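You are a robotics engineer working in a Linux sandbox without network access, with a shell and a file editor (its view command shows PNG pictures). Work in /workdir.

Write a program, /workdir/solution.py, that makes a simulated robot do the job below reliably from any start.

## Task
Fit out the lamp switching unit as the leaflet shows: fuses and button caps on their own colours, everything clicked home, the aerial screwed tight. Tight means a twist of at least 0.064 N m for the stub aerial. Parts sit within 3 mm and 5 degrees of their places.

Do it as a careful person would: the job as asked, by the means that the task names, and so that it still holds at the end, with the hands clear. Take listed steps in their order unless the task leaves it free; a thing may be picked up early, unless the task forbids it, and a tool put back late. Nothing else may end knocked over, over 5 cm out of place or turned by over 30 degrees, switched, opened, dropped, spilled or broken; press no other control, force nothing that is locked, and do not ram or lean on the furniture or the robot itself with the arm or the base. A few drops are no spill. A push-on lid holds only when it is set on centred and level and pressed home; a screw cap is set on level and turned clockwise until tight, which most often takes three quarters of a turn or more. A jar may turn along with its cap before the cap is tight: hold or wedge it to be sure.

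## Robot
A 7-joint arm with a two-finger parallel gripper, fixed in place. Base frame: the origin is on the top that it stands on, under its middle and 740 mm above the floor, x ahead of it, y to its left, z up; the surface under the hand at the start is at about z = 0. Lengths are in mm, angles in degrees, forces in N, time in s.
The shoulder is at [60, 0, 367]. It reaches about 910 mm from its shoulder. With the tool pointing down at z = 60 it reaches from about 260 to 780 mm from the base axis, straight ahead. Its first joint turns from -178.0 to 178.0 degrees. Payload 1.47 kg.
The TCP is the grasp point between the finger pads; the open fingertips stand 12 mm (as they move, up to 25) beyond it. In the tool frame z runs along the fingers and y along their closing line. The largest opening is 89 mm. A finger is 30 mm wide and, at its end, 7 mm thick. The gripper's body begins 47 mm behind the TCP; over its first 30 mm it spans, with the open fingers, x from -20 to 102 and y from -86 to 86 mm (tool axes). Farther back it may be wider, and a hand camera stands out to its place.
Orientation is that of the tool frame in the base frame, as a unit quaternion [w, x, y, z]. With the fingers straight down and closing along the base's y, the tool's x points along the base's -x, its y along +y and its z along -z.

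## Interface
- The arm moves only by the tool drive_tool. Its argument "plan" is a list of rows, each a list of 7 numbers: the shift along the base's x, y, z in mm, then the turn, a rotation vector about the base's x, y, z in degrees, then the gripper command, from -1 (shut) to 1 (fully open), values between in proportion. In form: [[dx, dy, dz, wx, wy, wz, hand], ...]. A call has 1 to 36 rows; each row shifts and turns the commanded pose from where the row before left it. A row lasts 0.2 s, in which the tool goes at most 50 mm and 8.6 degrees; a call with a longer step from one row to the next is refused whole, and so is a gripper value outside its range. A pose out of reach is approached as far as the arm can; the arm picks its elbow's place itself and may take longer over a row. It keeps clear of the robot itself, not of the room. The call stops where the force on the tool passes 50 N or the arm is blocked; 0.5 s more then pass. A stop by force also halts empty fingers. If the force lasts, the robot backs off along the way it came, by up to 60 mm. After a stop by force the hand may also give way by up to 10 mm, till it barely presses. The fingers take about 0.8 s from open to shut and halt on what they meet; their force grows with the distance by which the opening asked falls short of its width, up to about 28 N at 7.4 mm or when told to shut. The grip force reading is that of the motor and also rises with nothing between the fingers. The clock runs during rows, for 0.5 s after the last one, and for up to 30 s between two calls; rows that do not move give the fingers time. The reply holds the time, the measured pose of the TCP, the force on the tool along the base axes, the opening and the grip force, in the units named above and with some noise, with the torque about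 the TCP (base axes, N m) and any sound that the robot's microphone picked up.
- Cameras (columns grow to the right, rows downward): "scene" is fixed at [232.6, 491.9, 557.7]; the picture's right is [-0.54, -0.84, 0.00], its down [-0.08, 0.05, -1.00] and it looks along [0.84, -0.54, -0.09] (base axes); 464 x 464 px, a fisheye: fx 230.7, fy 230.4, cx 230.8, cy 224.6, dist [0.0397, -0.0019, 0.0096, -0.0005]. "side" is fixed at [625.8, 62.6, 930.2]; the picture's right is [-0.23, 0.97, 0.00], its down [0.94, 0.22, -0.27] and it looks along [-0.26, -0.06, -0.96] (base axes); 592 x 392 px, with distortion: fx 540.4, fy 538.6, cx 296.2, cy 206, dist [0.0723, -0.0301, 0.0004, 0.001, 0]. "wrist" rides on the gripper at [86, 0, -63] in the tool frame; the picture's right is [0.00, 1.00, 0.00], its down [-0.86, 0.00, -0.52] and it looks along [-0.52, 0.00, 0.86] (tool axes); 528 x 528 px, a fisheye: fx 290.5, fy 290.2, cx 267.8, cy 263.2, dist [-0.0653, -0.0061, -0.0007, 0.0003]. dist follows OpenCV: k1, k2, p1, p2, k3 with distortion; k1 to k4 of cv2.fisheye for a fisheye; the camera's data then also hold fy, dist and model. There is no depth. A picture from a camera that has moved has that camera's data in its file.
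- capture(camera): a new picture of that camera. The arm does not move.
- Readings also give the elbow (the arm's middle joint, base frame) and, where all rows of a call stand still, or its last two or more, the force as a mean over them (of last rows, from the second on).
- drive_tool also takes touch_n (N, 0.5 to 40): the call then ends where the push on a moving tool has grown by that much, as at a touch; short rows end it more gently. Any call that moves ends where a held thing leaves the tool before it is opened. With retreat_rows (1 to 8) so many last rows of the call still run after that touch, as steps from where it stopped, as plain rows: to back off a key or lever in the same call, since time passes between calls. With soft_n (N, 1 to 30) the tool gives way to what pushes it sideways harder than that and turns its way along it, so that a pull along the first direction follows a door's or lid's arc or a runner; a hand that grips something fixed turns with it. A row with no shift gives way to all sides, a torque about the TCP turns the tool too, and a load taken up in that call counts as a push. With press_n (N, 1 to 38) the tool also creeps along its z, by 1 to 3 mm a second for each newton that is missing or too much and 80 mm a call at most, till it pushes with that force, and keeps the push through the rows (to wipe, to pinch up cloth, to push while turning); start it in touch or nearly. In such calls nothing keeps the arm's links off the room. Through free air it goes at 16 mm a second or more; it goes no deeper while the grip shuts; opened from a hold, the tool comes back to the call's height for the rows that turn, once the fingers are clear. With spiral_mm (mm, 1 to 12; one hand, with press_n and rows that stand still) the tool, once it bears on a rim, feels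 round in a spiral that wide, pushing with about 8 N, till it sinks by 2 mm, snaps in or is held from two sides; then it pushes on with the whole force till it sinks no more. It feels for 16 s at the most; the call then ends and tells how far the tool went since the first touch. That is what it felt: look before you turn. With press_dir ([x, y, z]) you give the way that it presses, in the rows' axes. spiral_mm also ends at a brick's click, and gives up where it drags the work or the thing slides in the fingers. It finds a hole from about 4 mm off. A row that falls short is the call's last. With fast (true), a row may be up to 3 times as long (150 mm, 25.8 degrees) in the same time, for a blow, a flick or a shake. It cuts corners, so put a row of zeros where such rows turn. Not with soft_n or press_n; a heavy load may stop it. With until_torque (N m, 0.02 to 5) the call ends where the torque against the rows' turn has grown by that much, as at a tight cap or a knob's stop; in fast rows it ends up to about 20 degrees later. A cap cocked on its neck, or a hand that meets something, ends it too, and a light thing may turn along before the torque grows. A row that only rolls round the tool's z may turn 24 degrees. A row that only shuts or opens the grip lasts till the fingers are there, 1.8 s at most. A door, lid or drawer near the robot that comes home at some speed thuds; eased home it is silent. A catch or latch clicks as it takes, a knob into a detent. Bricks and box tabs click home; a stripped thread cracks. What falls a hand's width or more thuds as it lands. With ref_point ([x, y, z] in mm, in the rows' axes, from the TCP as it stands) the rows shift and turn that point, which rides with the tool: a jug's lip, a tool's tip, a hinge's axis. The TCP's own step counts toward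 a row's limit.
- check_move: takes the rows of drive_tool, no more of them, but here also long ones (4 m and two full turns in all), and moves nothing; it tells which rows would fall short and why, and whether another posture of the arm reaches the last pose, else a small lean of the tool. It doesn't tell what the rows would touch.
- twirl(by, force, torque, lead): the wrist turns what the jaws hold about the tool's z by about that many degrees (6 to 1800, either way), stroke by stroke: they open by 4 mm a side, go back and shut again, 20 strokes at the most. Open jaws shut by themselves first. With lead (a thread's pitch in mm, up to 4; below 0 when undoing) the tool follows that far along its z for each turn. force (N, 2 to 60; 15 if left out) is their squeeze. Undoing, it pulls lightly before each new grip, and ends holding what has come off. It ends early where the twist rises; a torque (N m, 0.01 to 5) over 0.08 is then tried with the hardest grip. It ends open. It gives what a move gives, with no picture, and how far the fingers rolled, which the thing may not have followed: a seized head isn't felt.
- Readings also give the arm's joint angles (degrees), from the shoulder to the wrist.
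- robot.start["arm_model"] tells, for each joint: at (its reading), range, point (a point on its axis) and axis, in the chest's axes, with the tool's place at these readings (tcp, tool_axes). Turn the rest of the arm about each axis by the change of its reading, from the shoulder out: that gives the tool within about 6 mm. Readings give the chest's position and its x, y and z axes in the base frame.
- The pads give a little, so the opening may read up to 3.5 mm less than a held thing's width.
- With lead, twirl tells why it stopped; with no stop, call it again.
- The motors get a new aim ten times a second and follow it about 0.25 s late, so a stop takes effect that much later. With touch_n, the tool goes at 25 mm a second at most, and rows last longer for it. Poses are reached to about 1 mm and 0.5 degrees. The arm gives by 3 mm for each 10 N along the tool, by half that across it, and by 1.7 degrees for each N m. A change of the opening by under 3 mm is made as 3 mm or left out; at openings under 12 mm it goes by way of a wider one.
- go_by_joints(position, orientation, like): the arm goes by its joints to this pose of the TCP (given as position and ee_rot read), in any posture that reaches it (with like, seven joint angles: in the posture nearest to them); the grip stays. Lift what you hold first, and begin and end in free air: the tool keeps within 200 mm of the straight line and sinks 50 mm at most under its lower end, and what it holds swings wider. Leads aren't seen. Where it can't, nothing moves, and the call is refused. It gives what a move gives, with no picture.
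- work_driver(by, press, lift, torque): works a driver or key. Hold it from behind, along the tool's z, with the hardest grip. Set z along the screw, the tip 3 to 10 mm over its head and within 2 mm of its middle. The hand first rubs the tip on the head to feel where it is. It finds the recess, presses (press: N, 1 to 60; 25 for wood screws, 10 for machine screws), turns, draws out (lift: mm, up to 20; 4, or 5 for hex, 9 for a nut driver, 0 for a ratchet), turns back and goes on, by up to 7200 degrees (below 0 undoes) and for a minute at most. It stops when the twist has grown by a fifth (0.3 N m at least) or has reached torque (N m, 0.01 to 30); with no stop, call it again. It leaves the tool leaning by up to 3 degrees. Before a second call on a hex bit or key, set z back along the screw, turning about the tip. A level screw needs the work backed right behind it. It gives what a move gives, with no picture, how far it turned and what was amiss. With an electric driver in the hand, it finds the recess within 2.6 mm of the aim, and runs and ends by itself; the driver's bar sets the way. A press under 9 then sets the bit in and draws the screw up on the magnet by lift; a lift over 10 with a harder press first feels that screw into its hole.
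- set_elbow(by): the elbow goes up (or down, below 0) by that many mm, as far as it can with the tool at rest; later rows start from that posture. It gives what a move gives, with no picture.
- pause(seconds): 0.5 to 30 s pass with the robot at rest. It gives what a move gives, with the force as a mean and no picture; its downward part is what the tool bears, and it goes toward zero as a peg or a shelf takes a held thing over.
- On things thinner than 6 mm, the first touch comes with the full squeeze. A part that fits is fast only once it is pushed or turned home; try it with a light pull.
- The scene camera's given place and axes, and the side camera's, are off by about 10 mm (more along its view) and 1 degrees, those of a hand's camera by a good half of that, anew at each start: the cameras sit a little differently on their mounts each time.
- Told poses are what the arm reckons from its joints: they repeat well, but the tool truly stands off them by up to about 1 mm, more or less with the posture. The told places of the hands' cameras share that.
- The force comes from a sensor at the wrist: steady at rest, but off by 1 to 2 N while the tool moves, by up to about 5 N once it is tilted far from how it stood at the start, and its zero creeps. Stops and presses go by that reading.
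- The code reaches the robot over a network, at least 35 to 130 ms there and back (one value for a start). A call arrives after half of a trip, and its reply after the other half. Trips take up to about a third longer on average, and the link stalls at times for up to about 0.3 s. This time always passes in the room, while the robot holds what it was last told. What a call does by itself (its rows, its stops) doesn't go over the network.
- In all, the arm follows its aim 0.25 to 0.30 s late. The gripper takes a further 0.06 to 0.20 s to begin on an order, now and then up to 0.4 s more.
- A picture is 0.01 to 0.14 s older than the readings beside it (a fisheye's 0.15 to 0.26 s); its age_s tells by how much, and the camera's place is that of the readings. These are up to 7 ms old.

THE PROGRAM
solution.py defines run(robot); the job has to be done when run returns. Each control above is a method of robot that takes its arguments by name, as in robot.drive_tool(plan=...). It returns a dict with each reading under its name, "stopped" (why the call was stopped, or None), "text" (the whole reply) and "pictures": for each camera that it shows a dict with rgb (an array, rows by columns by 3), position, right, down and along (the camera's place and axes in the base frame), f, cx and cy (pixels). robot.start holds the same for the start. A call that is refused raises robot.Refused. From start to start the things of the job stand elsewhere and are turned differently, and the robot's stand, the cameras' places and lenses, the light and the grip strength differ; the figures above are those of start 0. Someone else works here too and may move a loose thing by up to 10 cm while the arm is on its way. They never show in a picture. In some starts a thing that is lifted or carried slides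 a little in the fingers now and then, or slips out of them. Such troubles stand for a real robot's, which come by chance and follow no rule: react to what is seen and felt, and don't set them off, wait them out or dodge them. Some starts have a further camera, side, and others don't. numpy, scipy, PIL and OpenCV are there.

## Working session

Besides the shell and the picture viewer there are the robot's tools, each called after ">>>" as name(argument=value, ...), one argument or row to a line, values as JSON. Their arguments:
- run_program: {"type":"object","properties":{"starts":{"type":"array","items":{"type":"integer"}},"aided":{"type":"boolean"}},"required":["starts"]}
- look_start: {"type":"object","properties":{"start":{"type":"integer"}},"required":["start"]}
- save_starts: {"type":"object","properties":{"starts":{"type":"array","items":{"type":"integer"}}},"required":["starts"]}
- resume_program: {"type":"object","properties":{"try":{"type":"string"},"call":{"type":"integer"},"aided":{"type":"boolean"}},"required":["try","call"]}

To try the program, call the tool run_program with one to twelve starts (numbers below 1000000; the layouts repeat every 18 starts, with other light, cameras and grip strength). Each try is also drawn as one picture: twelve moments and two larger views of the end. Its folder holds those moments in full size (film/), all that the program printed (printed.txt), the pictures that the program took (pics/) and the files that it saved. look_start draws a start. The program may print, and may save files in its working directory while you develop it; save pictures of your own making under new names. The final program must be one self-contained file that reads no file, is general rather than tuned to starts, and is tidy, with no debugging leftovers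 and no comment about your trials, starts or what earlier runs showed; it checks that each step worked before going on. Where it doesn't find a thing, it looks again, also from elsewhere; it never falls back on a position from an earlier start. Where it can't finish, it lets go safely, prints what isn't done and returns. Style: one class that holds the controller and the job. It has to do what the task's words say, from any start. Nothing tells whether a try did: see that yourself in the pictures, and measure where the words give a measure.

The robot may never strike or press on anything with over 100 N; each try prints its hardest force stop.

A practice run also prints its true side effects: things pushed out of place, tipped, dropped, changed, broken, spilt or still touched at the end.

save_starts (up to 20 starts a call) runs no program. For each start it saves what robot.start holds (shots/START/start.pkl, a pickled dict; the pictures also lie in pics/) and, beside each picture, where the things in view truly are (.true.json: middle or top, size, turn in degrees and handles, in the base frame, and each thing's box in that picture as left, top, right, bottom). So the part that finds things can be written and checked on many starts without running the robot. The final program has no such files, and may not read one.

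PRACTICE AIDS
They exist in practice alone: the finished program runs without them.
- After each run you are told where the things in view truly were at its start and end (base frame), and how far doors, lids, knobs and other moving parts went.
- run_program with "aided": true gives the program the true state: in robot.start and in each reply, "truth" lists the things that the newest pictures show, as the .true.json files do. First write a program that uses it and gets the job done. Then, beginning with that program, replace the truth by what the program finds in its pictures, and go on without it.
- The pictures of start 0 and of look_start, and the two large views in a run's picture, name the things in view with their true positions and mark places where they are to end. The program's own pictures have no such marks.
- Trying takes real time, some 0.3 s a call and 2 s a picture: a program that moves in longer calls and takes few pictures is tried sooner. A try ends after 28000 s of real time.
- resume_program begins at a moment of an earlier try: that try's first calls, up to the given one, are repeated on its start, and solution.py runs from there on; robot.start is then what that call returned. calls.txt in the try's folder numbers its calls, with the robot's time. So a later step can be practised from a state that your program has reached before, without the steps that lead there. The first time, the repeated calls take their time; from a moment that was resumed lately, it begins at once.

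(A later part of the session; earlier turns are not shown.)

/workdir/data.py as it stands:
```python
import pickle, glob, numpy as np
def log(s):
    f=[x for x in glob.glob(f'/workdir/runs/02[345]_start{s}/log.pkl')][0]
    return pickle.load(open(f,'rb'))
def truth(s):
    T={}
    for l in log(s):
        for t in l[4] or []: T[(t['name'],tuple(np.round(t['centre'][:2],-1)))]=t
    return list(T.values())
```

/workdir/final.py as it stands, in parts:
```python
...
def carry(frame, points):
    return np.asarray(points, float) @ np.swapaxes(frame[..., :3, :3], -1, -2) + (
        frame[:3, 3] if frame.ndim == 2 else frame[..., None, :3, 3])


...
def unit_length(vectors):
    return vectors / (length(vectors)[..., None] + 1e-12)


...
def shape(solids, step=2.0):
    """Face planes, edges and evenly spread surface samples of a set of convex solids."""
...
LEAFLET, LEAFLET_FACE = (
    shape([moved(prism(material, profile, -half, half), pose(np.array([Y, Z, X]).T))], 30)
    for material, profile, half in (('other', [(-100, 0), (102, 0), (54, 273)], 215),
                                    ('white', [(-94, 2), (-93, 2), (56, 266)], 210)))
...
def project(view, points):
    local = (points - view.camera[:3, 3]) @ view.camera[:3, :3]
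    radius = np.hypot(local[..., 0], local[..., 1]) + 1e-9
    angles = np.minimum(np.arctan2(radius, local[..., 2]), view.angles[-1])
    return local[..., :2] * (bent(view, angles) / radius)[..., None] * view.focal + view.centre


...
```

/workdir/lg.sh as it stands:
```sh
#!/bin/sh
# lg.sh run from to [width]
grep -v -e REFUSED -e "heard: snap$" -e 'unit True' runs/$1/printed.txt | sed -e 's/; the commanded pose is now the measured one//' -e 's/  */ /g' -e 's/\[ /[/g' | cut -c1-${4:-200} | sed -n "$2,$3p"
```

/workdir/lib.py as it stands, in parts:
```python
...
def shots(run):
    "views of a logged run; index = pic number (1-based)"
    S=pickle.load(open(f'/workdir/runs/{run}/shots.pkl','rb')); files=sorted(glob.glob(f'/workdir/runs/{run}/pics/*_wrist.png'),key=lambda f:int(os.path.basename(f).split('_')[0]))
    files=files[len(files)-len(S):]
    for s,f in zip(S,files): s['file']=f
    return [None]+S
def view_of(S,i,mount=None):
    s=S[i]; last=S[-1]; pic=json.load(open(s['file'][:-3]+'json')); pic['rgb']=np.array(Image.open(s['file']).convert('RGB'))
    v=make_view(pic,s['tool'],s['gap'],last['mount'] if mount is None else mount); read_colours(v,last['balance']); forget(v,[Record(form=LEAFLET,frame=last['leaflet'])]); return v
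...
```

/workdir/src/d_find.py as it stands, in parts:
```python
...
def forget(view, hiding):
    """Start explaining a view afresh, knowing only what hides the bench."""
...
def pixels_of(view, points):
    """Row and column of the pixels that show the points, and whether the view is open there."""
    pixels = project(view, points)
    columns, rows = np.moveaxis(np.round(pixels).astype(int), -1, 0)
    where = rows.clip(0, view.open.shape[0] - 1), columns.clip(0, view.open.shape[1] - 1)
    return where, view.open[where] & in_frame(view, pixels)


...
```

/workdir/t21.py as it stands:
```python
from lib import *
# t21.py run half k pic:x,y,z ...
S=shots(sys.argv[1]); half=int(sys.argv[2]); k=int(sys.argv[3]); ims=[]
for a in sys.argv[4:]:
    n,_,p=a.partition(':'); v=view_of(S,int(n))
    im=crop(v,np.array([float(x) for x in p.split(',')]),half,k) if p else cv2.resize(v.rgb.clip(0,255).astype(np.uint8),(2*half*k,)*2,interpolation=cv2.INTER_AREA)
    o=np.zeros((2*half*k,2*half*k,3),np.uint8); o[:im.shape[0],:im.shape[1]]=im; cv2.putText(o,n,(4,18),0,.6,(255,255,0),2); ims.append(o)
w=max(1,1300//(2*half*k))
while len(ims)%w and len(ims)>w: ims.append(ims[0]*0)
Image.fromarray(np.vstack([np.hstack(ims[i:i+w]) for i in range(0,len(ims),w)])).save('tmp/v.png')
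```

```bash
cd /workdir; ./lg.sh 032_start16 1 400 220 | sed -n '/#1000 t1668/,$p' | grep -v -e 'stock:' -e 'follow unit' -e FOUND -e hold-planned | head -22 | cut -c1-200; echo; ./lg.sh 032_start16 1 400 220 | grep -A4 '#388 t656' | cut -c1-200;  echo ======1; ./lg.sh 032_start1 1 500 200 | grep -v -e 'stock:' -e 'follow unit' -e hold-planned -e 'search sweep' | sed -n '/radio\|redrad/,$p' | sed -n '/pick.*redrad/,$p' | head -50 | cut -c1-180
```

```text
#1000 t1668/2818 insert red radio [541. -344. 44.] h-45 t30 lean [0.5 -0. ] short 0 q [-31. 46. 6. 115. 53. -17. -39.]
 push 1.1:-0.1 3.2:0.0 4.0:-0.3 5.0:0.9 5.3:3.8 8.5:1.3 8.4:1.3 8.6:3.9 8.9:5.6 8.9:6.1 9.0:7.8 9.1:9.4 9.2:9.9 9.2:11.9 9.4:13.7 9.7:13.9 9.7:14.3 10.2:16.0 side [-1.1 0.3] F [-5.4 -0.2]
 in: tool-mouth [-0.8 0.4 -7.1] unit z 0.5 fast True
#1033 t1714/2892 gauge pic109 red radio rise 0.2 fast True ['0.94*0.74', '0.94*0.74', '0.94*0.74', '0.94*0.74'] [('radio board', [550.0, -352.0, 14.0], -45.0, 0)]
#1041 t1726/2904 pick pic111 braaer[563.9 -451.2 6. ] up[0. 1. -0.1] m0.58 s0.88 CARRY tot1.1 [561. -466. 25.] h-101 t-0 gap25 q [-42. 61. -1. 63. 1. 56. 58.]
#1061 t1774/2947 put down braaer[290. -330. 7.] up[-0. 1. 0.] m1.00 s0.00
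#1069 t1785/2960 pick pic114 braaer[288.2 -329.8 6. ] up[0. 1. -0.1] m0.57 s0.88 CARRY tot1.1 [288. -345. 25.] h-90 t-0 gap25 q [-55. 18. -1. 141. 0. 21. 34.]
#1088 t1828/3005 put down braaer[290. -330. 7.] up[0. 1. 0.] m1.00 s0.00
#1096 t1839/3017 pick pic117 braaer[290.9 -329.4 6. ] up[0. 1. -0.1] m0.56 s0.87 CARRY tot1.0 [291. -344. 25.] h-89 t-0 gap25 q [-55. 18. -1. 140. 1. 21. 34.]
#1112 t1879/3057 put down braaer[290. -330. 7.] up[0. 1. 0.] m1.00 s0.00
#1120 t1890/3068 pick pic120 braaer[290.8 -327.8 6. ] up[0. 1. -0.1] m0.59 s0.89 CARRY tot1.0 [291. -343. 25.] h-90 t-0 gap25 q [-53. 18. -3. 141. 2. 21. 33.]
#1139 t1934/3114 put down braaer[290. -330. 7.] up[0. 1. -0.] m1.00 s0.00
#1147 t1945/3126 pick pic123 braaer[289.6 -331.2 6. ] up[0. 1. -0.1] m0.57 s0.79 CARRY tot1.0 [290. -346. 25.] h-89 t-0 gap25 q [-55. 18. -1. 140. 2. 21. 32.]
#1166 t1988/3171 put down braaer[290. -330. 7.] up[0. 1. 0.] m1.00 s0.00
#1174 t1998/3184 pick pic126 braaer[290. -329.9 6. ] up[0. 1. -0.1] m0.56 s0.88 CARRY tot1.0 [290. -345. 25.] h-90 t-0 gap25 q [-56. 18. 0. 140. -0. 21. 35.]
#1192 t2041/3223 put down braaer[290. -330. 7.] up[0. 1. 0.] m1.00 s0.00
#1200 t2053/3236 pick pic129 braaer[288.5 -328.7 6. ] up[0. 1. -0.1] m0.57 s0.83 CARRY tot1.1 [288. -344. 29.] h-90 t-0 gap25 q [-54. 18. -2. 141. 2. 21. 32.]
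#1216 t2092/3281 put down braaer[290. -330. 7.] up[0. 1. 0.] m1.00 s0.00
#1224 t2103/3292 pick pic132 braaer[288.2 -328.8 6. ] up[0. 1. -0.1] m0.56 s0.82 CARRY tot1.0 [288. -344. 29.] h-90 t-0 gap25 q [-55. 18. -1. 141. 1. 21. 33.]
#1243 t2148/3342 put down braaer[290. -330. 7.] up[0. 1. -0.] m1.00 s0.00
#1251 t2158/3353 pick pic135 braaer[288.2 -329.8 6. ] up[0. 1. -0.1] m0.57 s0.85 CARRY tot1.1 [288. -345. 25.] h-91 t-0 gap25 q [-54. 18. -2. 140. 1. 21. 34.]
#1269 t2201/3395 put down braaer[290. -330. 7.] up[0. 1. 0.] m1.00 s0.00

#388 t656/1417 pick pic58 yelfus[281. -330.5 2.5] up[-0. 1. 0.] m0.60 s0.69 direct tot4.2 [262. -341. 26.] h30 t59 gap31 q [-113. 41. 24. 121. 38. 62. -150.]
yellow fuse: the fingers did not close on it
#399 t680/1438 follow unit [505.6 -272.5 -45.1]
 pic60 stock: blurel[379.1 -350.8 10.5] up[0. 1. -0.] m0.56 s0.77 | whicap[362.6 -418.3 6.5] up[-0. 0. 1.] m0.67 s0.80 | yelfus[302.5 -417.4 2.5] up[0. 1. -0.] m0.58 s0.60
 pic61 stock: blurel[378.3 -350.3 10.5] up[0. 1. -0.] m0.43 s0.82 | whicap[361.9 -417.3 6.5] up[-0. 0. 1.] m0.74 s0.83 | yelfus[301.5 -416.7 2.5] up[-0. 1. 0.] m0.60 s0.76
======1
#803 t1296/2349 pick pic76 redrad[747.9 165.4 6. ] up[0. 0. 1.] m0.49 s0.83 direct tot5.0 [748. 165. 29.] h5 t0 gap52 q [14. 68. -1. 49. 1. 62. 9.]
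 inhand sup0.65 shift [0.5 0.8] True mid [638.3 41.1 28.4] moved [-0.7 0. -0. ] [('radio board', [638.0, 41.0, 28.0], 0.0, 0)]
#820 t1324/2373 insert red radio [638. 41. 43.] h-0 t0 lean [0. -0.] short 0 q [5. 45. -1. 100. 1. 34. 4.]
 push 2.4:0.2 3.4:0.3 4.2:0.3 4.6:3.9 4.6:5.0 4.6:6.9 4.6:8.0 4.6:9.2 side [0.2 0.4] F [-2.7 -0.1]
 push 1.1:-0.2 3.3:0.1 4.0:0.7 4.0:4.3 4.0:5.7 4.0:7.7 4.0:9.6 side [0.4 -0.2] F [-4.4 -1.1]
 push 1.2:-0.1 2.7:0.0 2.5:3.8 2.5:3.7 2.5:6.7 2.5:8.8 2.5:10.8 side [0.4 0.1] F [-3.9 -0.7]
 push 1.4:0.0 2.6:0.0 4.2:1.4 4.1:2.4 4.2:4.3 4.5:6.6 4.5:8.6 4.5:10.7 side [0.5 0.6] F [-3. 1.4]
 push 1.4:0.4 2.4:0.3 3.4:3.0 3.4:4.9 3.5:7.1 3.5:8.3 3.6:9.4 side [0.1 -0.3] F [-2.2 -1. ]
 push 1.2:0.2 3.4:0.1 3.4:2.5 3.4:4.2 3.4:6.3 3.5:8.2 3.5:10.3 side [0.5 0.1] F [-3.6 -1. ]
 push 1.2:0.1 2.5:0.0 2.6:3.3 2.6:5.6 2.6:6.9 2.6:9.0 2.6:11.0 side [1.4 -0.2] F [-4.2 -0.4]
red radio: it does not go into its socket
 #937 drive_tool stopped in row 4: the held thing left the tool
red radio: it slipped out of the fingers
#942 t1497/2628 search hint pic80 [636. 40. 196.] h4 t20
#948 t1506/2640 FOUND redrad[630.7 66.8 18.8] up[0.5 -0. 0.9] m0.40 s0.77 propped [('radio board', [630.0, 66.0, 18.0], -89.0, 26)]
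#952 t1513/2649 pick pic84 redrad[630.8 66.6 18.5] up[0.5 -0. 0.9] m0.40 s0.79 CARRY tot3.0 [631. 49. 39.] h91 t25 gap52 q [-4. 41. 1. 100. 33. 46. -119.]
red radio: the fingers met something
#967 t1544/2681 FOUND redrad[630.7 67.1 17.5] up[0.4 -0. 0.9] m0.41 s0.78 propped [('radio board', [630.0, 67.0, 17.0], -89.0, 25)]
#971 t1552/2690 pick pic88 redrad[630.6 67.1 17.4] up[0.4 -0. 0.9] m0.41 s0.79 CARRY tot3.6 [631. 50. 39.] h-89 t-24 gap52 q [-3. 41. -0. 100. 34. 46. 60.]
red radio: the fingers met something
red radio: it is not to be found
#1080 t1738/2880 FOUND redrad[630.5 67.2 17.7] up[0.4 -0. 0.9] m0.43 s0.84 propped [('radio board', [630.0, 67.0, 17.0], -88.0, 25)]
#1084 t1747/2889 pick pic112 redrad[630.6 67. 17.5] up[0.4 -0. 0.9] m0.43 s0.78 CARRY tot3.3 [631. 50. 38.] h91 t25 gap52 q [-4. 41. 1. 100. 34. 46. -120.]
red radio: the fingers met something
#1099 t1779/2915 FOUND redrad[629.8 67.3 19.5] up[0.5 -0. 0.9] m0.50 s0.86 propped [('radio board', [630.0, 67.0, 17.0], -88.0, 25)]
#1103 t1788/2926 pick pic116 redrad[630. 67.4 18.2] up[0.4 -0. 0.9] m0.50 s0.82 CARRY tot4.2 [630. 42. 37.] h-88 t-27 gap52 q [-4. 41. -0. 99. 33. 48. 59.]
#1124 t1833/2973 put down redrad[540. -90. 12.] up[1. -0. -0.] m1.00 s0.00
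#1128 t1838/2978 FOUND redrad[552.3 -90.9 6. ] up[0. 0. 1.] m0.45 s0.85 [('radio board', [552.0, -91.0, 6.0], -2.0, 0)]
#1131 t1843/2984 pick pic119 redrad[552.4 -90.5 6. ] up[0. 0. 1.] m0.45 s0.87 direct tot1.4 [552. -91. 27.] h-2 t0 gap52 q [-12. 29. 2. 122. -1. 29. -8.]
 inhand sup0.58 shift [0.4 -1.6] True mid [636.9 39.8 25.6] moved [1.5 -0. 0. ] [('radio board', [637.0, 40.0, 24.0], -1.0, 1)]
#1147 t1870/3005 insert red radio [637. 41. 41.] h-0 t0 lean [0. 0.] short 0 q [4. 46. -0. 101. 0. 33. 4.]
 push 0.9:-0.2 3.1:-0.5 4.1:-0.4 4.7:0.6 4.7:3.4 4.7:5.5 4.8:6.5 4.8:8.5 4.8:10.4 side [0.9 0.2] F [-3.6 -0.4]
 push 0.0:2.1 0.0:3.8 0.0:5.3 0.0:7.2 0.0:8.6 0.0:10.5 side [0.5 0. ] F [-3.8 -0.3]
red radio: the hand was held up on its way
 inhand sup0.66 shift [0.9 -0.3] True mid [637.6 41.5 27.4] moved [0.3 -0. 0. ] [('radio board', [636.0, 41.0, 25.0], 0.0, 0)]
#1193 t1936/3107 insert red radio [638. 41. 41.] h-0 t0 lean [0. 0.] short 0 q [4. 45. 0. 101. 0. 34. 4.]
 push 0.8:-0.1 1.3:1.2 3.8:-0.8 4.8:-0.3 4.9:2.1 4.9:4.3 5.0:5.1 5.0:7.0 5.0:8.9 5.1:11.0 5.1:13.0 5.1:15.1 5.2:16.3 5.2:17.4 6.1:17.8 side [0.9 0.4] F [-4.6 -0. ]
 in: tool-mouth [1.1 -0. -3.4] unit z -0.2 fast True
#1223 t1978/3163 gauge pic125 red radio rise 0.3 fast True ['0.86*0.79', '0.88*0.79', '0.88*0.79', '0.87*0.78'] [('radio board', [638.0, 41.0, 14.0], 0.0, 0)]
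#1227 t1984/3168 FOUND braaer[846.9 147.1 6. ] up[0. 1. -0.1] m0.52 s0.78 [('stub aerial', [847.0, 147.0, 6.0], -172.0, 94)]
#1231 t1991/3175 pick pic127 braaer[847.4 146.8 6. ] up[0. 1. -0.1] m0.52 s0.76 direct tot2.8 [843. 146. 28.] h9 t57 gap25 q [26. 69. -24. 88. -11. -32. 33.]
 inhand sup0.68 shift [0.2 0.3] True mid [637.9 111.3 57.5] moved [0. -0. 0.2] [('stub aerial', [638.0, 111.0, 57.0], -51.0, 1)]
#1249 t2024/3204 insert brass aerial [649. 92. 51.] h-60 t-37 lean [-0.3 0.5] short 3.1 q [-3. 63. 1. 68. 31. 74. 43.]
 push 1.2:0.0 3.3:0.1 4.3:0.3 5.3:0.4 7.4:0.6 7.4:2.6 7.4:4.8 7.4:6.1 7.4:6.1 7.4:7.1 side [0.3 -0.2] F [-0.9 -0.8]
 in: tool-mouth [0.2 -0.4 -4.4] unit z 0.2 fast False
#1268 t2051/3242 gauge pic130 brass aerial rise 8.0 fast False ['0.56*0.67', '0.55*0.67', '0.55*0.67', '0.46*0.67', '0.61*0.62'] [('stub aerial', [638.0, 111.0, 44.0], -51.0, 0)]
#1273 t2058/3249 gauge pic131 brass aerial rise 4.6 fast False ['0.57*0.66', '0.56*0.66', '0.57*0.66', '0.57*0.66', '0.48*0.65'] [('stub aerial', [638.0, 111.0, 44.0], -51.0, 0)]
 #1278 twirl fingers rolled: 1070.0 | strokes: 7
 #1279 twirl fingers rolled: 362.0 | strokes: 5 | stopped: the twist at the wrist rose to the torque asked for
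 #1280 twirl fingers rolled: 1.0 | strokes: 2 | stopped: the twist at the wrist rose to the torque asked for
```

```bash
cd /workdir; ./lg.sh 032_start9 1 500 230 | grep -v -e 'stock:' -e 'follow unit' -e hold-planned -e push -e ' in:' | head -40 | cut -c1-170; echo =====14; ./lg.sh 032_start14 1 900 200 | grep -v -e 'stock:' -e 'follow unit' -e hold-planned -e push -e ' in:' -e FOUND -e inhand -e gauge | sed -n '1,2p;4,48p' | cut -c1-135
```

```text
#14 t18/41 survey 6 unit [526.7 -243.6 -45.8] leaflet [725.7 369. -46.6]
#25 t40/74 study (('purple', 'red', 'yellow'), ('blue', 'white', 'orange')) mount [-1.95, -0.73, 2.68, -0.42, 0.66, -0.24] unit [530.1 -240.1 0. -0.1 -0. -44.5] leaflet [
 racrac[731.8 -405.7 6.5] up[0. 0. 1.] m0.42 s0.46 | blurel[417.9 -89.8 10.5] up[0. 1. -0.] m0.40 s0.81 | blurel[471.6 -44.9 10.5] up[-0. 1. -0.] m0.43 s0.87 | blurel[274
#28 t49/81 FOUND purfus[499.1 -483.5 2.5] up[-0. 1. 0.] m0.38 s0.69 [('purple fuse', [499.0, -484.0, 3.0], 5.0, 90)]
#31 t53/86 pick pic11 purfus[500.5 -483.9 2.5] up[-0. 1. 0.] m0.38 s0.81 CARRY tot1.1 [501. -492. 26.] h-85 t0 gap31 q [-47. 55. -1. 75. 1. 51. 36.]
#51 t88/123 put down purfus[340. -280. 2.6] up[-0. 1. -0.] m1.00 s0.00
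#55 t93/130 FOUND purfus[340.7 -279.7 2.5] up[-0. 1. 0.] m0.38 s0.77 [('purple fuse', [340.0, -280.0, 3.0], -30.0, 90)]
#63 t104/140 pick pic14 purfus[340.5 -279.6 2.5] up[-0. 1. 0.] m0.38 s0.74 direct tot4.4 [329. -299. 25.] h60 t62 gap31 q [-96. 52. 24. 101. 24. 78. -148.]
 inhand sup0.61 shift [0.3 0.5] True mid [465.8 -189.1 36. ] moved [-0. -0. 0.4] [('purple fuse', [466.0, -189.0, 36.0], 136.0, 0)]
#80 t132/168 insert purple fuse [450. -205. 50.] h-135 t-28 lean [0. 0.5] short 0 q [-37. 29. 2. 131. 63. 30. 41.]
#112 t170/212 gauge pic17 purple fuse rise 0.6 fast True ['0.85*0.68', '0.85*0.68', '0.86*0.68', '0.45*0.70', '0.21*0.47', '0.21*0.46'] [('purple fuse', [465.0, -189.0, 1
#126 t189/235 search sweep pic21 [528. 189. 196.] h20 t20
#129 t193/241 search sweep pic22 [231. -115. 152.] h-27 t-20
#133 t198/249 search sweep pic23 [374. 375. 185.] h45 t-0
 #134 go_by_joints stopped: the force on the tool passed its limit at 50 N (the readings are from after the stop)
red fuse: the arm was stopped on its way
 #135 go_by_joints stopped: the force on the tool passed its limit at 50 N (the readings are from after the stop)
red fuse: the arm was stopped on its way
#141 t211/902 search sweep pic25 [530. -243. 196.] h86 t20
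#144 t216/907 search sweep pic26 [559. -492. 186.] h64 t0
#149 t226/920 FOUND redfus[711.7 -407.2 6.4] up[-0. 1. -0.1] m0.50 s0.75 propped [('red fuse', [711.0, -408.0, 6.0], 11.0, 98)]
#153 t234/927 pick pic29 redfus[711.7 -407.3 7.6] up[0.2 1. -0.1] m0.50 s0.70 CARRY tot7.6 [703. -410. 32.] h12 t38 gap24 q [-37. 67. 1. 57. 25. 43. -66.]
red fuse: the fingers met something
#167 t260/953 search sweep pic31 [148. -223. 195.] h54 t20
#172 t268/961 search sweep pic32 [532. 188. 196.] h130 t20
 #174 go_by_joints stopped: the force on the tool passed its limit at 50 N (the readings are from after the stop)
 #174 POSTURE [16.3 40.1 -2.8 81.5 12.6 63.8 -117.3] [13.8 57.8 0. 52.6 0. 69.6 -104.4] [15. 39.5 -0.9 83.1 10.7 60.7 -116.4]
red fuse: the arm was stopped on its way
 pic33 unit False sup0.39 agree0.06 [0. 0. -0.] 0.00
#182 t285/983 search sweep pic35 [228. 189. 168.] h168 t50
#187 t295/993 search sweep pic36 [847. -148. 188.] h-52 t35
#190 t301/1000 search sweep pic37 [812. 2. 182.] h50 t18
#195 t309/1009 search sweep pic38 [187. -422. 196.] h44 t20
#198 t318/1019 search sweep pic39 [533. -239. 195.] h-164 t20
#200 t320/1023 search sweep pic40 [660. -59. 185.] h-141 t0
#203 t325/1029 search sweep pic41 [292. 92. 196.] h-123 t20
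 #207 go_by_joints stopped: the force on the tool passed its limit at 50 N (the readings are from after the stop)
red fuse: the arm was stopped on its way
#213 t345/1049 search sweep pic43 [629. -452. 152.] h-170 t-20
#216 t351/1057 search sweep pic44 [123. -291. 196.] h153 t20
=====14
#14 t19/45 survey 6 unit [386. 195.5 -136.7] leaflet [594.3 0.6 -125.7]
#22 t42/72 study (('purple', 'red', 'yellow'), ('blue', 'white', 'orange')) mount [-2.24, 3.99, -6.77, -0.18, -0.33, -0.41] unit [390.7
#31 t59/88 pick pic11 purfus[202.4 214. 2.5] up[-0. 1. 0.] m0.50 s0.79 direct tot5.3 [217. 231. 25.] h-129 t62 gap31 q [92. 65. -48. 96
#48 t88/119 insert purple fuse [429. 272. 50.] h133 t-28 lean [0. 0.5] short 0 q [46. 32. -1. 125. -52. 35. -42.]
#87 t137/177 pick pic16 redfus[152.4 -0.6 2.5] up[-0. 1. -0.] m0.33 s0.69 CARRY tot7.6 [160. 2. 29.] h20 t-36 gap32 q [6. 2. 5. 167. -6
#107 t172/208 put down redfus[300. 320. 2.6] up[-0. 1. -0.] m1.00 s0.00
#115 t184/221 pick pic19 redfus[301. 320.3 2.5] up[0. 1. -0.] m0.52 s0.76 direct tot4.2 [289. 339. 25.] h-59 t62 gap31 q [100. 56. -24.
#132 t214/264 insert red fuse [387. 233. 50.] h133 t-28 lean [0. 0.5] short 0 q [48. 26. -4. 136. -57. 32. -35.]
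#175 t284/978 pick pic24 yelfus[363.1 -134.1 2.5] up[0. 1. -0.] m0.40 s0.68 CARRY tot2.5 [360. -138. 28.] h52 t12 gap31 q [-30. 8. 3. 1
#195 t327/1021 put down yelfus[300. 320. 2.6] up[0. 1. -0.] m1.00 s0.00
#207 t349/1043 pick pic27 yelfus[300.9 320.8 2.5] up[0. 1. -0.] m0.66 s0.71 direct tot5.2 [319. 331. 26.] h-150 t59 gap31 q [30. 74. 25
#224 t381/1076 insert yellow fuse [344. 194. 49.] h133 t-31 lean [0. 0.5] short 0 q [46. 22. -0. 145. -67. 34. -24.]
#258 t433/1168 pick pic32 blucap[573.8 354.3 6.5] up[-0. 0. 1.] m0.72 s0.80 direct tot0.6 [574. 354. 29.] h33 t-0 gap32 q [34. 47. 0. 8
#274 t461/1206 insert blue cap [420. 282. 51.] h33 t0 lean [-0. 0.] short 0 q [36. 29. 2. 131. -2. 20. 7.]
#308 t513/1309 pick pic37 whicap[368.1 376.1 6.5] up[-0. 0. 1.] m0.68 s0.88 direct tot0.7 [368. 376. 29.] h50 t-0 gap32 q [49. 27. 2. 1
#324 t541/1339 insert white cap [378. 243. 49.] h33 t-0 lean [0. -0.] short 0 q [36. 23. 1. 142. -1. 15. 5.]
#356 t591/1413 pick pic42 oracap[662.6 441.7 6.5] up[-0. 0. 1.] m0.55 s0.80 direct tot3.0 [657. 439. 29.] h24 t15 gap32 q [39. 60. -3. 
#375 t624/1449 insert orange cap [330. 199. 49.] h33 t15 lean [-0.3 0. ] short 0 q [35. 20. 5. 164. 10. -19. -4.]
#405 t671/1513 pick pic47 blurel[332.1 436.1 10.5] up[0. 1. 0.] m0.34 s0.83 direct tot3.3 [310. 433. 29.] h7 t53 gap40 q [92. 54. 2. 11
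blue relay: it has shifted in the fingers
#437 t736/1589 put down blurel[300. 330. 17.5] up[0. 0. 1.] m1.00 s0.00
#445 t749/1606 pick pic54 blurel[588.2 257.2 10.5] up[-0. 1. 0.] m0.46 s0.82 CARRY tot0.6 [592. 257. 29.] h5 t0 gap40 q [28. 42. -3. 98
#465 t790/1652 put down blurel[200. 380. 10.5] up[0. 1. 0.] m1.00 s0.00
#473 t804/1668 pick pic57 blurel[198.6 381. 10.5] up[0. 1. 0.] m0.36 s0.79 direct tot4.0 [179. 392. 29.] h-31 t53 gap40 q [98. 41. -0. 
#490 t838/1704 insert blue relay [460. 239. 56.] h133 t-37 lean [0. 0.6] short 0 q [44. 33. -1. 124. -62. 42. -36.]
#529 t898/1786 pick pic62 blurel[677.4 324.1 10.5] up[0. 1. -0.] m0.43 s0.84 direct tot3.2 [657. 334. 28.] h-26 t56 gap40 q [45. 54. 0.
#548 t932/1811 insert blue relay [443. 174. 56.] h-47 t-34 lean [0. -0.6] short 0 q [11. 34. 1. 121. 37. 51. 28.]
#597 t1036/2063 search sweep pic69 [430. -214. 168.] h-26 t50
#603 t1046/2072 search sweep pic70 [613. 7. 360.] h1 t50
#605 t1049/2076 search sweep pic71 [574. -116. 391.] h-11 t35
 #611 POSTURE [-18.2 -69.9 -0.8 109. -10.6 68.3 -2.4] [-19.2 -87. -0.8 97.3 -21.3 89.8 -2.7] [63.4 -45.2 51.4 90. -97.5 158. 33.9]
#631 t1108/2139 search sweep pic71 [-387. 232. 535.] h-53 t121
#647 t1144/2167 search sweep pic72 [763. 231. 136.] h-52 t65
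#650 t1150/2173 search sweep pic73 [458. 677. 196.] h56 t20
#661 t1169/2188 search sweep pic74 [-37. -262. 153.] h-98 t-20
#673 t1208/2235 search sweep pic74 [-132. 353. 328.] h120 t7
#673 t1208/2263 search sweep pic74 [-132. 353. 328.] h120 t7
#677 t1249/2295 search sweep pic74 [-116. 351. 352.] h106 t7
#682 t1260/2303 search sweep pic75 [506. 50. 196.] h6 t20
 #703 go_by_joints stopped: the arm was blocked (arm near the robot's body)
blue relay: the arm was stopped on its way
#714 t1329/2367 search sweep pic77 [392. 187. 196.] h136 t20
#717 t1333/2373 search sweep pic78 [299. -144. 196.] h85 t20
#722 t1341/2381 search sweep pic79 [649. 336. 186.] h164 t0
#725 t1345/2385 search sweep pic80 [358. 616. 185.] h165 t-0
#728 t1349/2390 search sweep pic81 [677. 223. 207.] h148 t-20
#733 t1357/2398 search sweep pic82 [33. 310. 197.] h-165 t20
```

View /workdir/runs/032_start9/film.png

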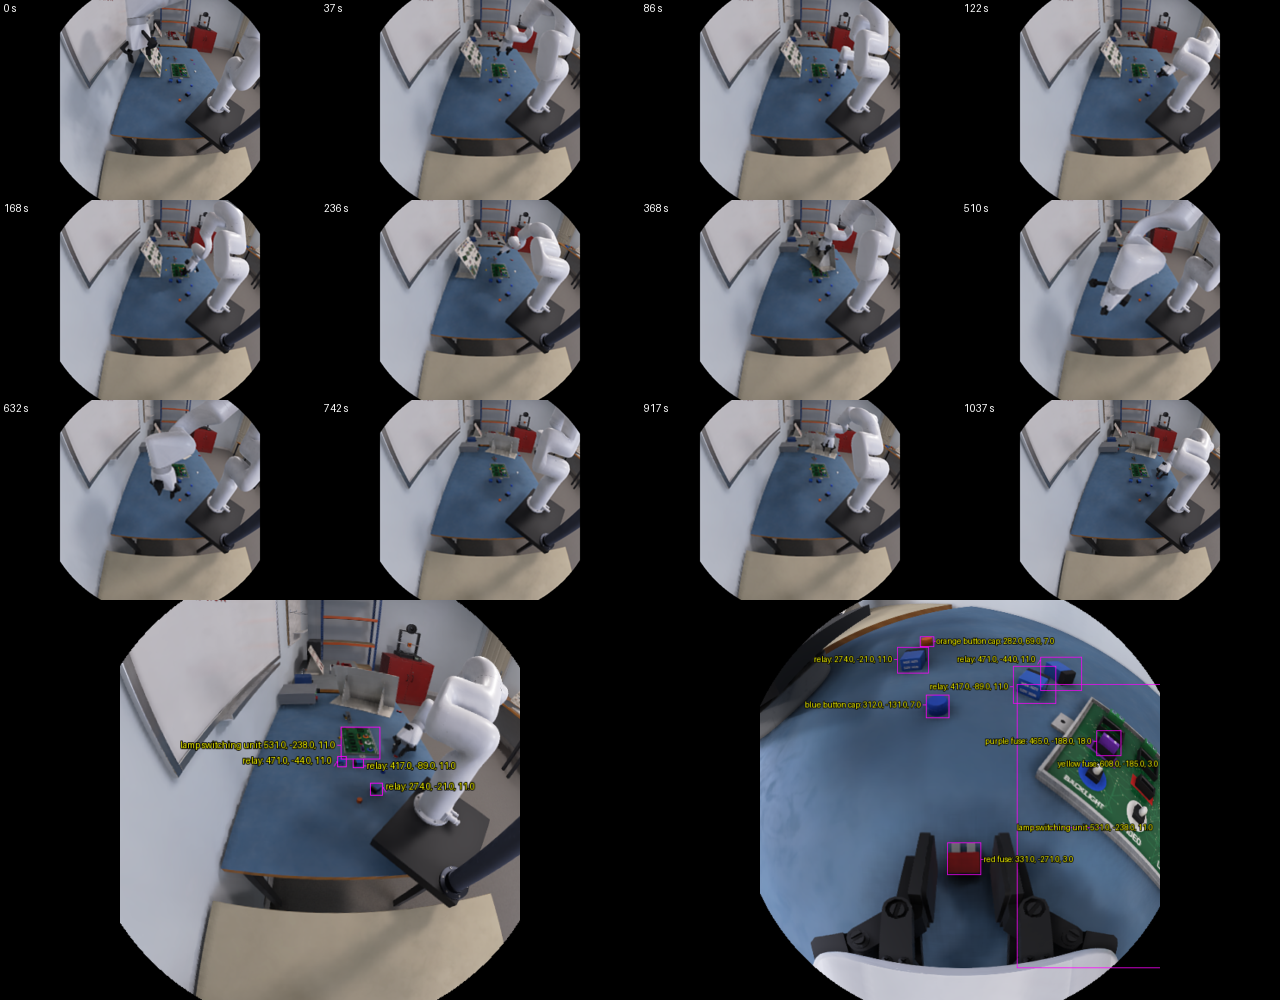

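```bash
cd /workdir; for s in 3 7 8; do ls runs/032_start$s | wc -l; tail -2 runs/032_start$s/printed.txt 2>/dev/null| cut -c1-150; done
cat > t22.py <<'E'
from lib import *
ims=[]
for run in sys.argv[1:]:
    fs=sorted(glob.glob(f'runs/{run}/pics/*.png'),key=lambda f:int(os.path.basename(f).split('_')[0]))
    fs=[f for f in fs if 'side' not in f][:7]
    ims.append(np.hstack([cv2.resize(np.array(Image.open(f).convert('RGB')),(260,260),interpolation=cv2.INTER_AREA) for f in fs]))
    print([os.path.basename(f) for f in fs])
Image.fromarray(np.vstack(ims)).save('tmp/v.png')
E
python t22.py 032_start9 032_start17 032_start5 032_start4
```

```text
13
      gap 18.8 hold-planned [ 0.   0.1 -0. ] [-0.1 -0.   0.3]
      pic25 unit True sup0.78 agree0.53 [-0.1 -0.5 -0.3] 0.06
13
      pic25 unit True sup0.78 agree0.59 [ 0.9  1.2 -0.1] -0.02
#153 t238/290 follow unit [ 440.5 -334.7   44. ]
11
      gap 18.8 hold-planned [-0.  -0.3  0. ] [-0.2  0.   0.3]
      pic20 unit True sup0.81 agree0.53 [ 0.1 -0.1  0. ] -0.02
['000_scene.png', '000_wrist.png', '007_wrist.png', '010_wrist.png', '012_wrist.png', '014_wrist.png', '017_wrist.png']
['000_scene.png', '000_wrist.png', '004_wrist.png', '006_wrist.png', '008_wrist.png', '011_wrist.png', '013_wrist.png']
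['000_scene.png', '000_wrist.png', '004_wrist.png', '006_wrist.png', '008_wrist.png', '011_wrist.png', '013_wrist.png']
['000_scene.png', '000_wrist.png', '004_wrist.png', '006_wrist.png', '008_wrist.png', '011_wrist.png', '013_wrist.png']
```

View /workdir/tmp/v.png

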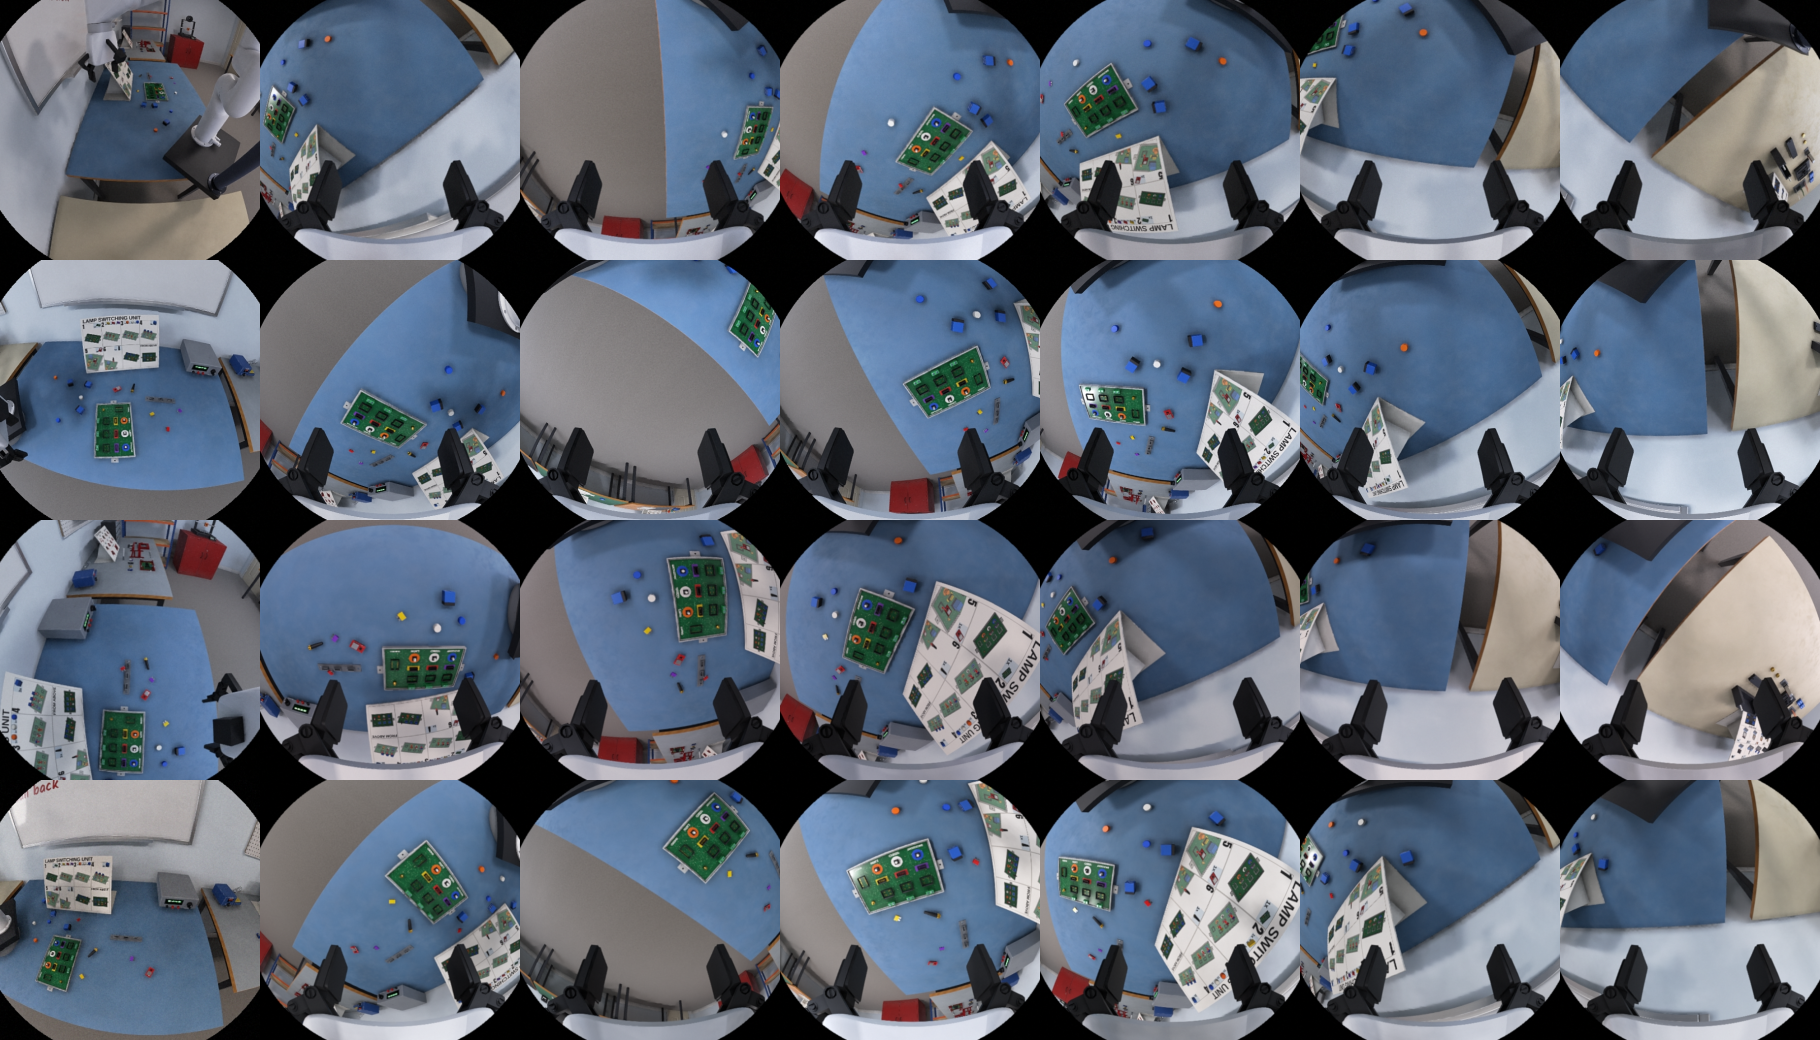

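```bash
cd /workdir; for s in 6 17; do ./lg.sh 032_start$s 1 9000 170 | grep -v -e 'stock:' -e hold-planned | grep -B2 -A1 'slipped out' | cut -c1-150; done; ./lg.sh 032_start6 1 9000 190 | sed -n '/radio: it slipped/,$p' | grep -e FOUND -e 'redrad' | head -5;  ./lg.sh 032_start17 1 9000 190 | grep -e 'FOUND purfus' -e 'pick.*purfus' | head -4; ./lg.sh 032_start14 1 9000 190 | grep -B2 'shifted in'; ./lg.sh 032_start6 1 9000 190 | grep -B2 'shifted in'; ./lg.sh 032_start14 1 9000 230 | sed -n '/#548/,$p' | grep 'stock' | head -3; ./lg.sh 032_start1 1 9000 190 | grep -B2 -A4 'did not close' | cut -c1-170
```

```text
#686 t1184/2276 pick pic72 redrad[650.3 -332.8 6. ] up[-0. 0. 1.] m0.47 s0.82 direct tot2.5 [650. -333. 27.] h70 t0 gap52 q [-29. 59. 0. 67. -0. 54. -
 #702 drive_tool stopped in row 2: the held thing left the tool
red radio: it slipped out of the fingers
#705 t1216/2306 follow unit [366. -435.7 136.1]
#29 t51/85 pick pic11 purfus[759.2 -438.2 2.5] up[-0. 1. -0.] m0.41 s0.75 CARRY tot4.5 [751. -438. 28.] h-2 t48 gap31 q [-37. 67. 1. 64. 75. 24. -98.]
 #45 go_by_joints heard: thud | stopped: the held thing left the tool
purple fuse: it slipped out of the fingers
#50 t84/120 follow unit [470.9 -312.4 55.5]
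--
#1605 t2942/4021 pick pic348 yelfus[389.6 219.7 2.5] up[-0. 1. -0.] m0.62 s0.65 CARRY tot0.9 [393. 222. 26.] h30 t0 gap31 q [32. 17. 1. 143. -1. 20. 5
 #1620 drive_tool stopped in row 1: the held thing left the tool
yellow fuse: it slipped out of the fingers
#1624 t2978/4066 follow unit [471.4 -313.8 55.5]
 pic75 stock: redrad[339.7 -338.7 22. ] up[-0. 0. 1.] m0.33 s0.56
 pic76 stock: redrad[339.9 -338.7 22. ] up[-0. 0. 1.] m0.36 s0.43
#712 t1227/2318 FOUND redrad[339.4 -336.9 18.9] up[-0.1 0.3 1. ] m0.36 s0.67 propped [('radio board', [338.0, -337.0, 18.0], 134.0, 16)]
#715 t1232/2324 pick pic78 redrad[339.4 -337.2 18.8] up[-0. 0.3 1. ] m0.36 s0.72 CARRY tot1.9 [336. -341. 36.] h44 t11 gap36 q [-56. 22. 1. 132. 24. 30. -120.]
#773 t1318/2456 FOUND braaer[615.2 -441.3 6. ] up[-0. 1. -0.1] m0.60 s0.70 [('stub aerial', [615.0, -441.0, 6.0], -49.0, 94)]
#25 t44/78 FOUND purfus[759.1 -437.6 2.6] up[0. 1. -0.] m0.41 s0.74 [('purple fuse', [760.0, -439.0, 3.0], 88.0, 90)]
#29 t51/85 pick pic11 purfus[759.2 -438.2 2.5] up[-0. 1. -0.] m0.41 s0.75 CARRY tot4.5 [751. -438. 28.] h-2 t48 gap31 q [-37. 67. 1. 64. 75. 24. -98.]
#350 t580/1367 FOUND purfus[481.6 -402.9 21.8] up[-1. -0. -0.] m0.35 s0.90 propped [('purple fuse', [481.0, -403.0, 18.0], -37.0, 90)]
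#355 t589/1377 pick pic91 purfus[481.8 -403.1 21.1] up[-1. -0. 0.] m0.35 s0.76 CARRY tot1.4 [488. -407. 39.] h-37 t10 gap17 q [-44. 36. -0. 113. 4. 20. -11.]
 gap 28.1 hold-planned [-0. -0.1 0. ] [0.3 0. -0.3]
 inhand sup0.12 shift [0. 2.2] False mid [472.5 226.8 42.3] moved [0. 0. 0.] [('relay', [473.0, 227.0, 37.0], 43.0, 2)]
blue relay: it has shifted in the fingers
 gap 28.2 hold-planned [-0. 0. 0.] [0.4 0. 0.8]
 inhand sup0.39 shift [0.5 -4.4] False mid [359.2 -473.6 41.1] moved [0. 0. 0.] [('relay', [359.0, -473.0, 36.0], 136.0, 0)]
blue relay: it has shifted in the fingers
 pic66 stock: blurel[298. 331.3 17.5] up[-0. -0. 1.] m0.28 s0.64
 pic67 stock: blurel[299.6 330.3 17.5] up[-0. -0. 1.] m0.18 s0.72
 pic68 stock: blurel[299.6 331.2 17.5] up[-0. -0. 1.] m0.26 s0.88
#232 t339/1030 pick pic21 redfus[569.3 171.4 2.5] up[0. 1. 0.] m0.48 s0.80 CARRY tot2.3 [573. 171. 29.] h-1 t-0 gap31 q [22. 35. -3. 112. 3. 34. 16.]
 #242 drive_tool stopped in row 1: the force on the tool passed its limit at 50 N (the readings are from after the stop)
red fuse: the fingers did not close on it
#246 t363/1053 follow unit [550.4 65.6 -0.2]
 pic23 stock: redfus[571.9 167.2 2.6] up[-0. 1. -0.] m0.54 s0.82
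#249 t368/1059 FOUND redfus[571.9 167.2 2.6] up[-0. 1. -0.] m0.54 s0.82 [('red fuse', [571.0, 168.0, 3.0], -91.0, 90)]
#252 t373/1065 pick pic24 redfus[571.8 167.7 2.6] up[-0. 1. -0.] m0.54 s0.83 CARRY tot2.9 [572. 168. 26.] h89 t0 gap32 q [16. 34. 2. 112. -1. 34. -69.]
```

```bash
cd /workdir; cat t17.py | head -50; cat data.py | head -30; cat > t23.py <<'E'
from lib import *
ims=[]
foot, top = np.array([0, -94, 2.0]), np.array([0, 56, 266.0]); sl=unit_length(top-foot)
g=np.dstack(np.meshgrid(np.arange(-230,230,1.0),np.arange(320,-20,-1.0)))
P=foot+g[...,:1]*X+g[...,1:]*sl
for run in ('032_start1','032_start13','032_start14','032_start16','028_start0','028_start2'):
    S=shots(run); L=S[10]['leaflet']; best=None
    for i in range(1,10):
        v=view_of(S,i); px=project(v,carry(L,P.reshape(-1,3))); forget(v,[])
        sh=pixels_of(v,carry(L,P.reshape(-1,3)))[1]; sc=sh.mean()*cv2.contourArea(cv2.convexHull(px[sh].astype(np.float32)))**.5 if sh.sum()>10 else 0
        if best is None or sc>best[0]: best=sc,cv2.remap(v.rgb,px.reshape(g.shape).astype(np.float32),None,cv2.INTER_LINEAR)*sh.reshape(g.shape[:2]+(1,))
    ims.append(best[1].clip(0,255).astype(np.uint8))
Image.fromarray(np.vstack([np.hstack(ims[:3]),np.hstack(ims[3:])])).save('tmp/v.png')
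E
python t23.py
```

```text
from lib import *
np.set_printoptions(precision=1)
class Fake:
    class Refused(Exception): pass
    def __init__(s,f): s.f=f
    def reply(s,q,T):
        x,y,z,w=Rotation.from_matrix(T[:3,:3]).as_quat()
        return {'ee_rot':[w,x,y,z],'position':T[:3,3],'joint angles':q,'finger_gap':s.f.opening if not s.f.held else s.f.gap,'wrist_force':[0,0,0],'text':'','stopped':None}
    def go_by_joints(s,position,orientation,like):
        print('go',np.round(like,1).tolist(),np.round(position)); q=np.array(like); return s.reply(q,s.f.chain(q[None])[0][0])
    def drive_tool(s,plan,**k):
        d=np.sum(plan,0); T=pose(spin(d[3:6])@s.f.tool[:3,:3],s.f.tool[:3,3]+d[:3]); q,_=s.f.solve(T[None],s.f.joints[None],15); print('drive',d[:6],q[0]); return s.reply(q[0],T)
f=from_state('028_start2',2033); f.robot=Fake(f); f.photograph=lambda:None
f.rise(); f.set_hand(60)
for i in range(3): f.search(); print('--')
import pickle, glob, numpy as np
def log(s):
    f=[x for x in glob.glob(f'/workdir/runs/02[345]_start{s}/log.pkl')][0]
    return pickle.load(open(f,'rb'))
def truth(s):
    T={}
    for l in log(s):
        for t in l[4] or []: T[(t['name'],tuple(np.round(t['centre'][:2],-1)))]=t
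    return list(T.values())
```

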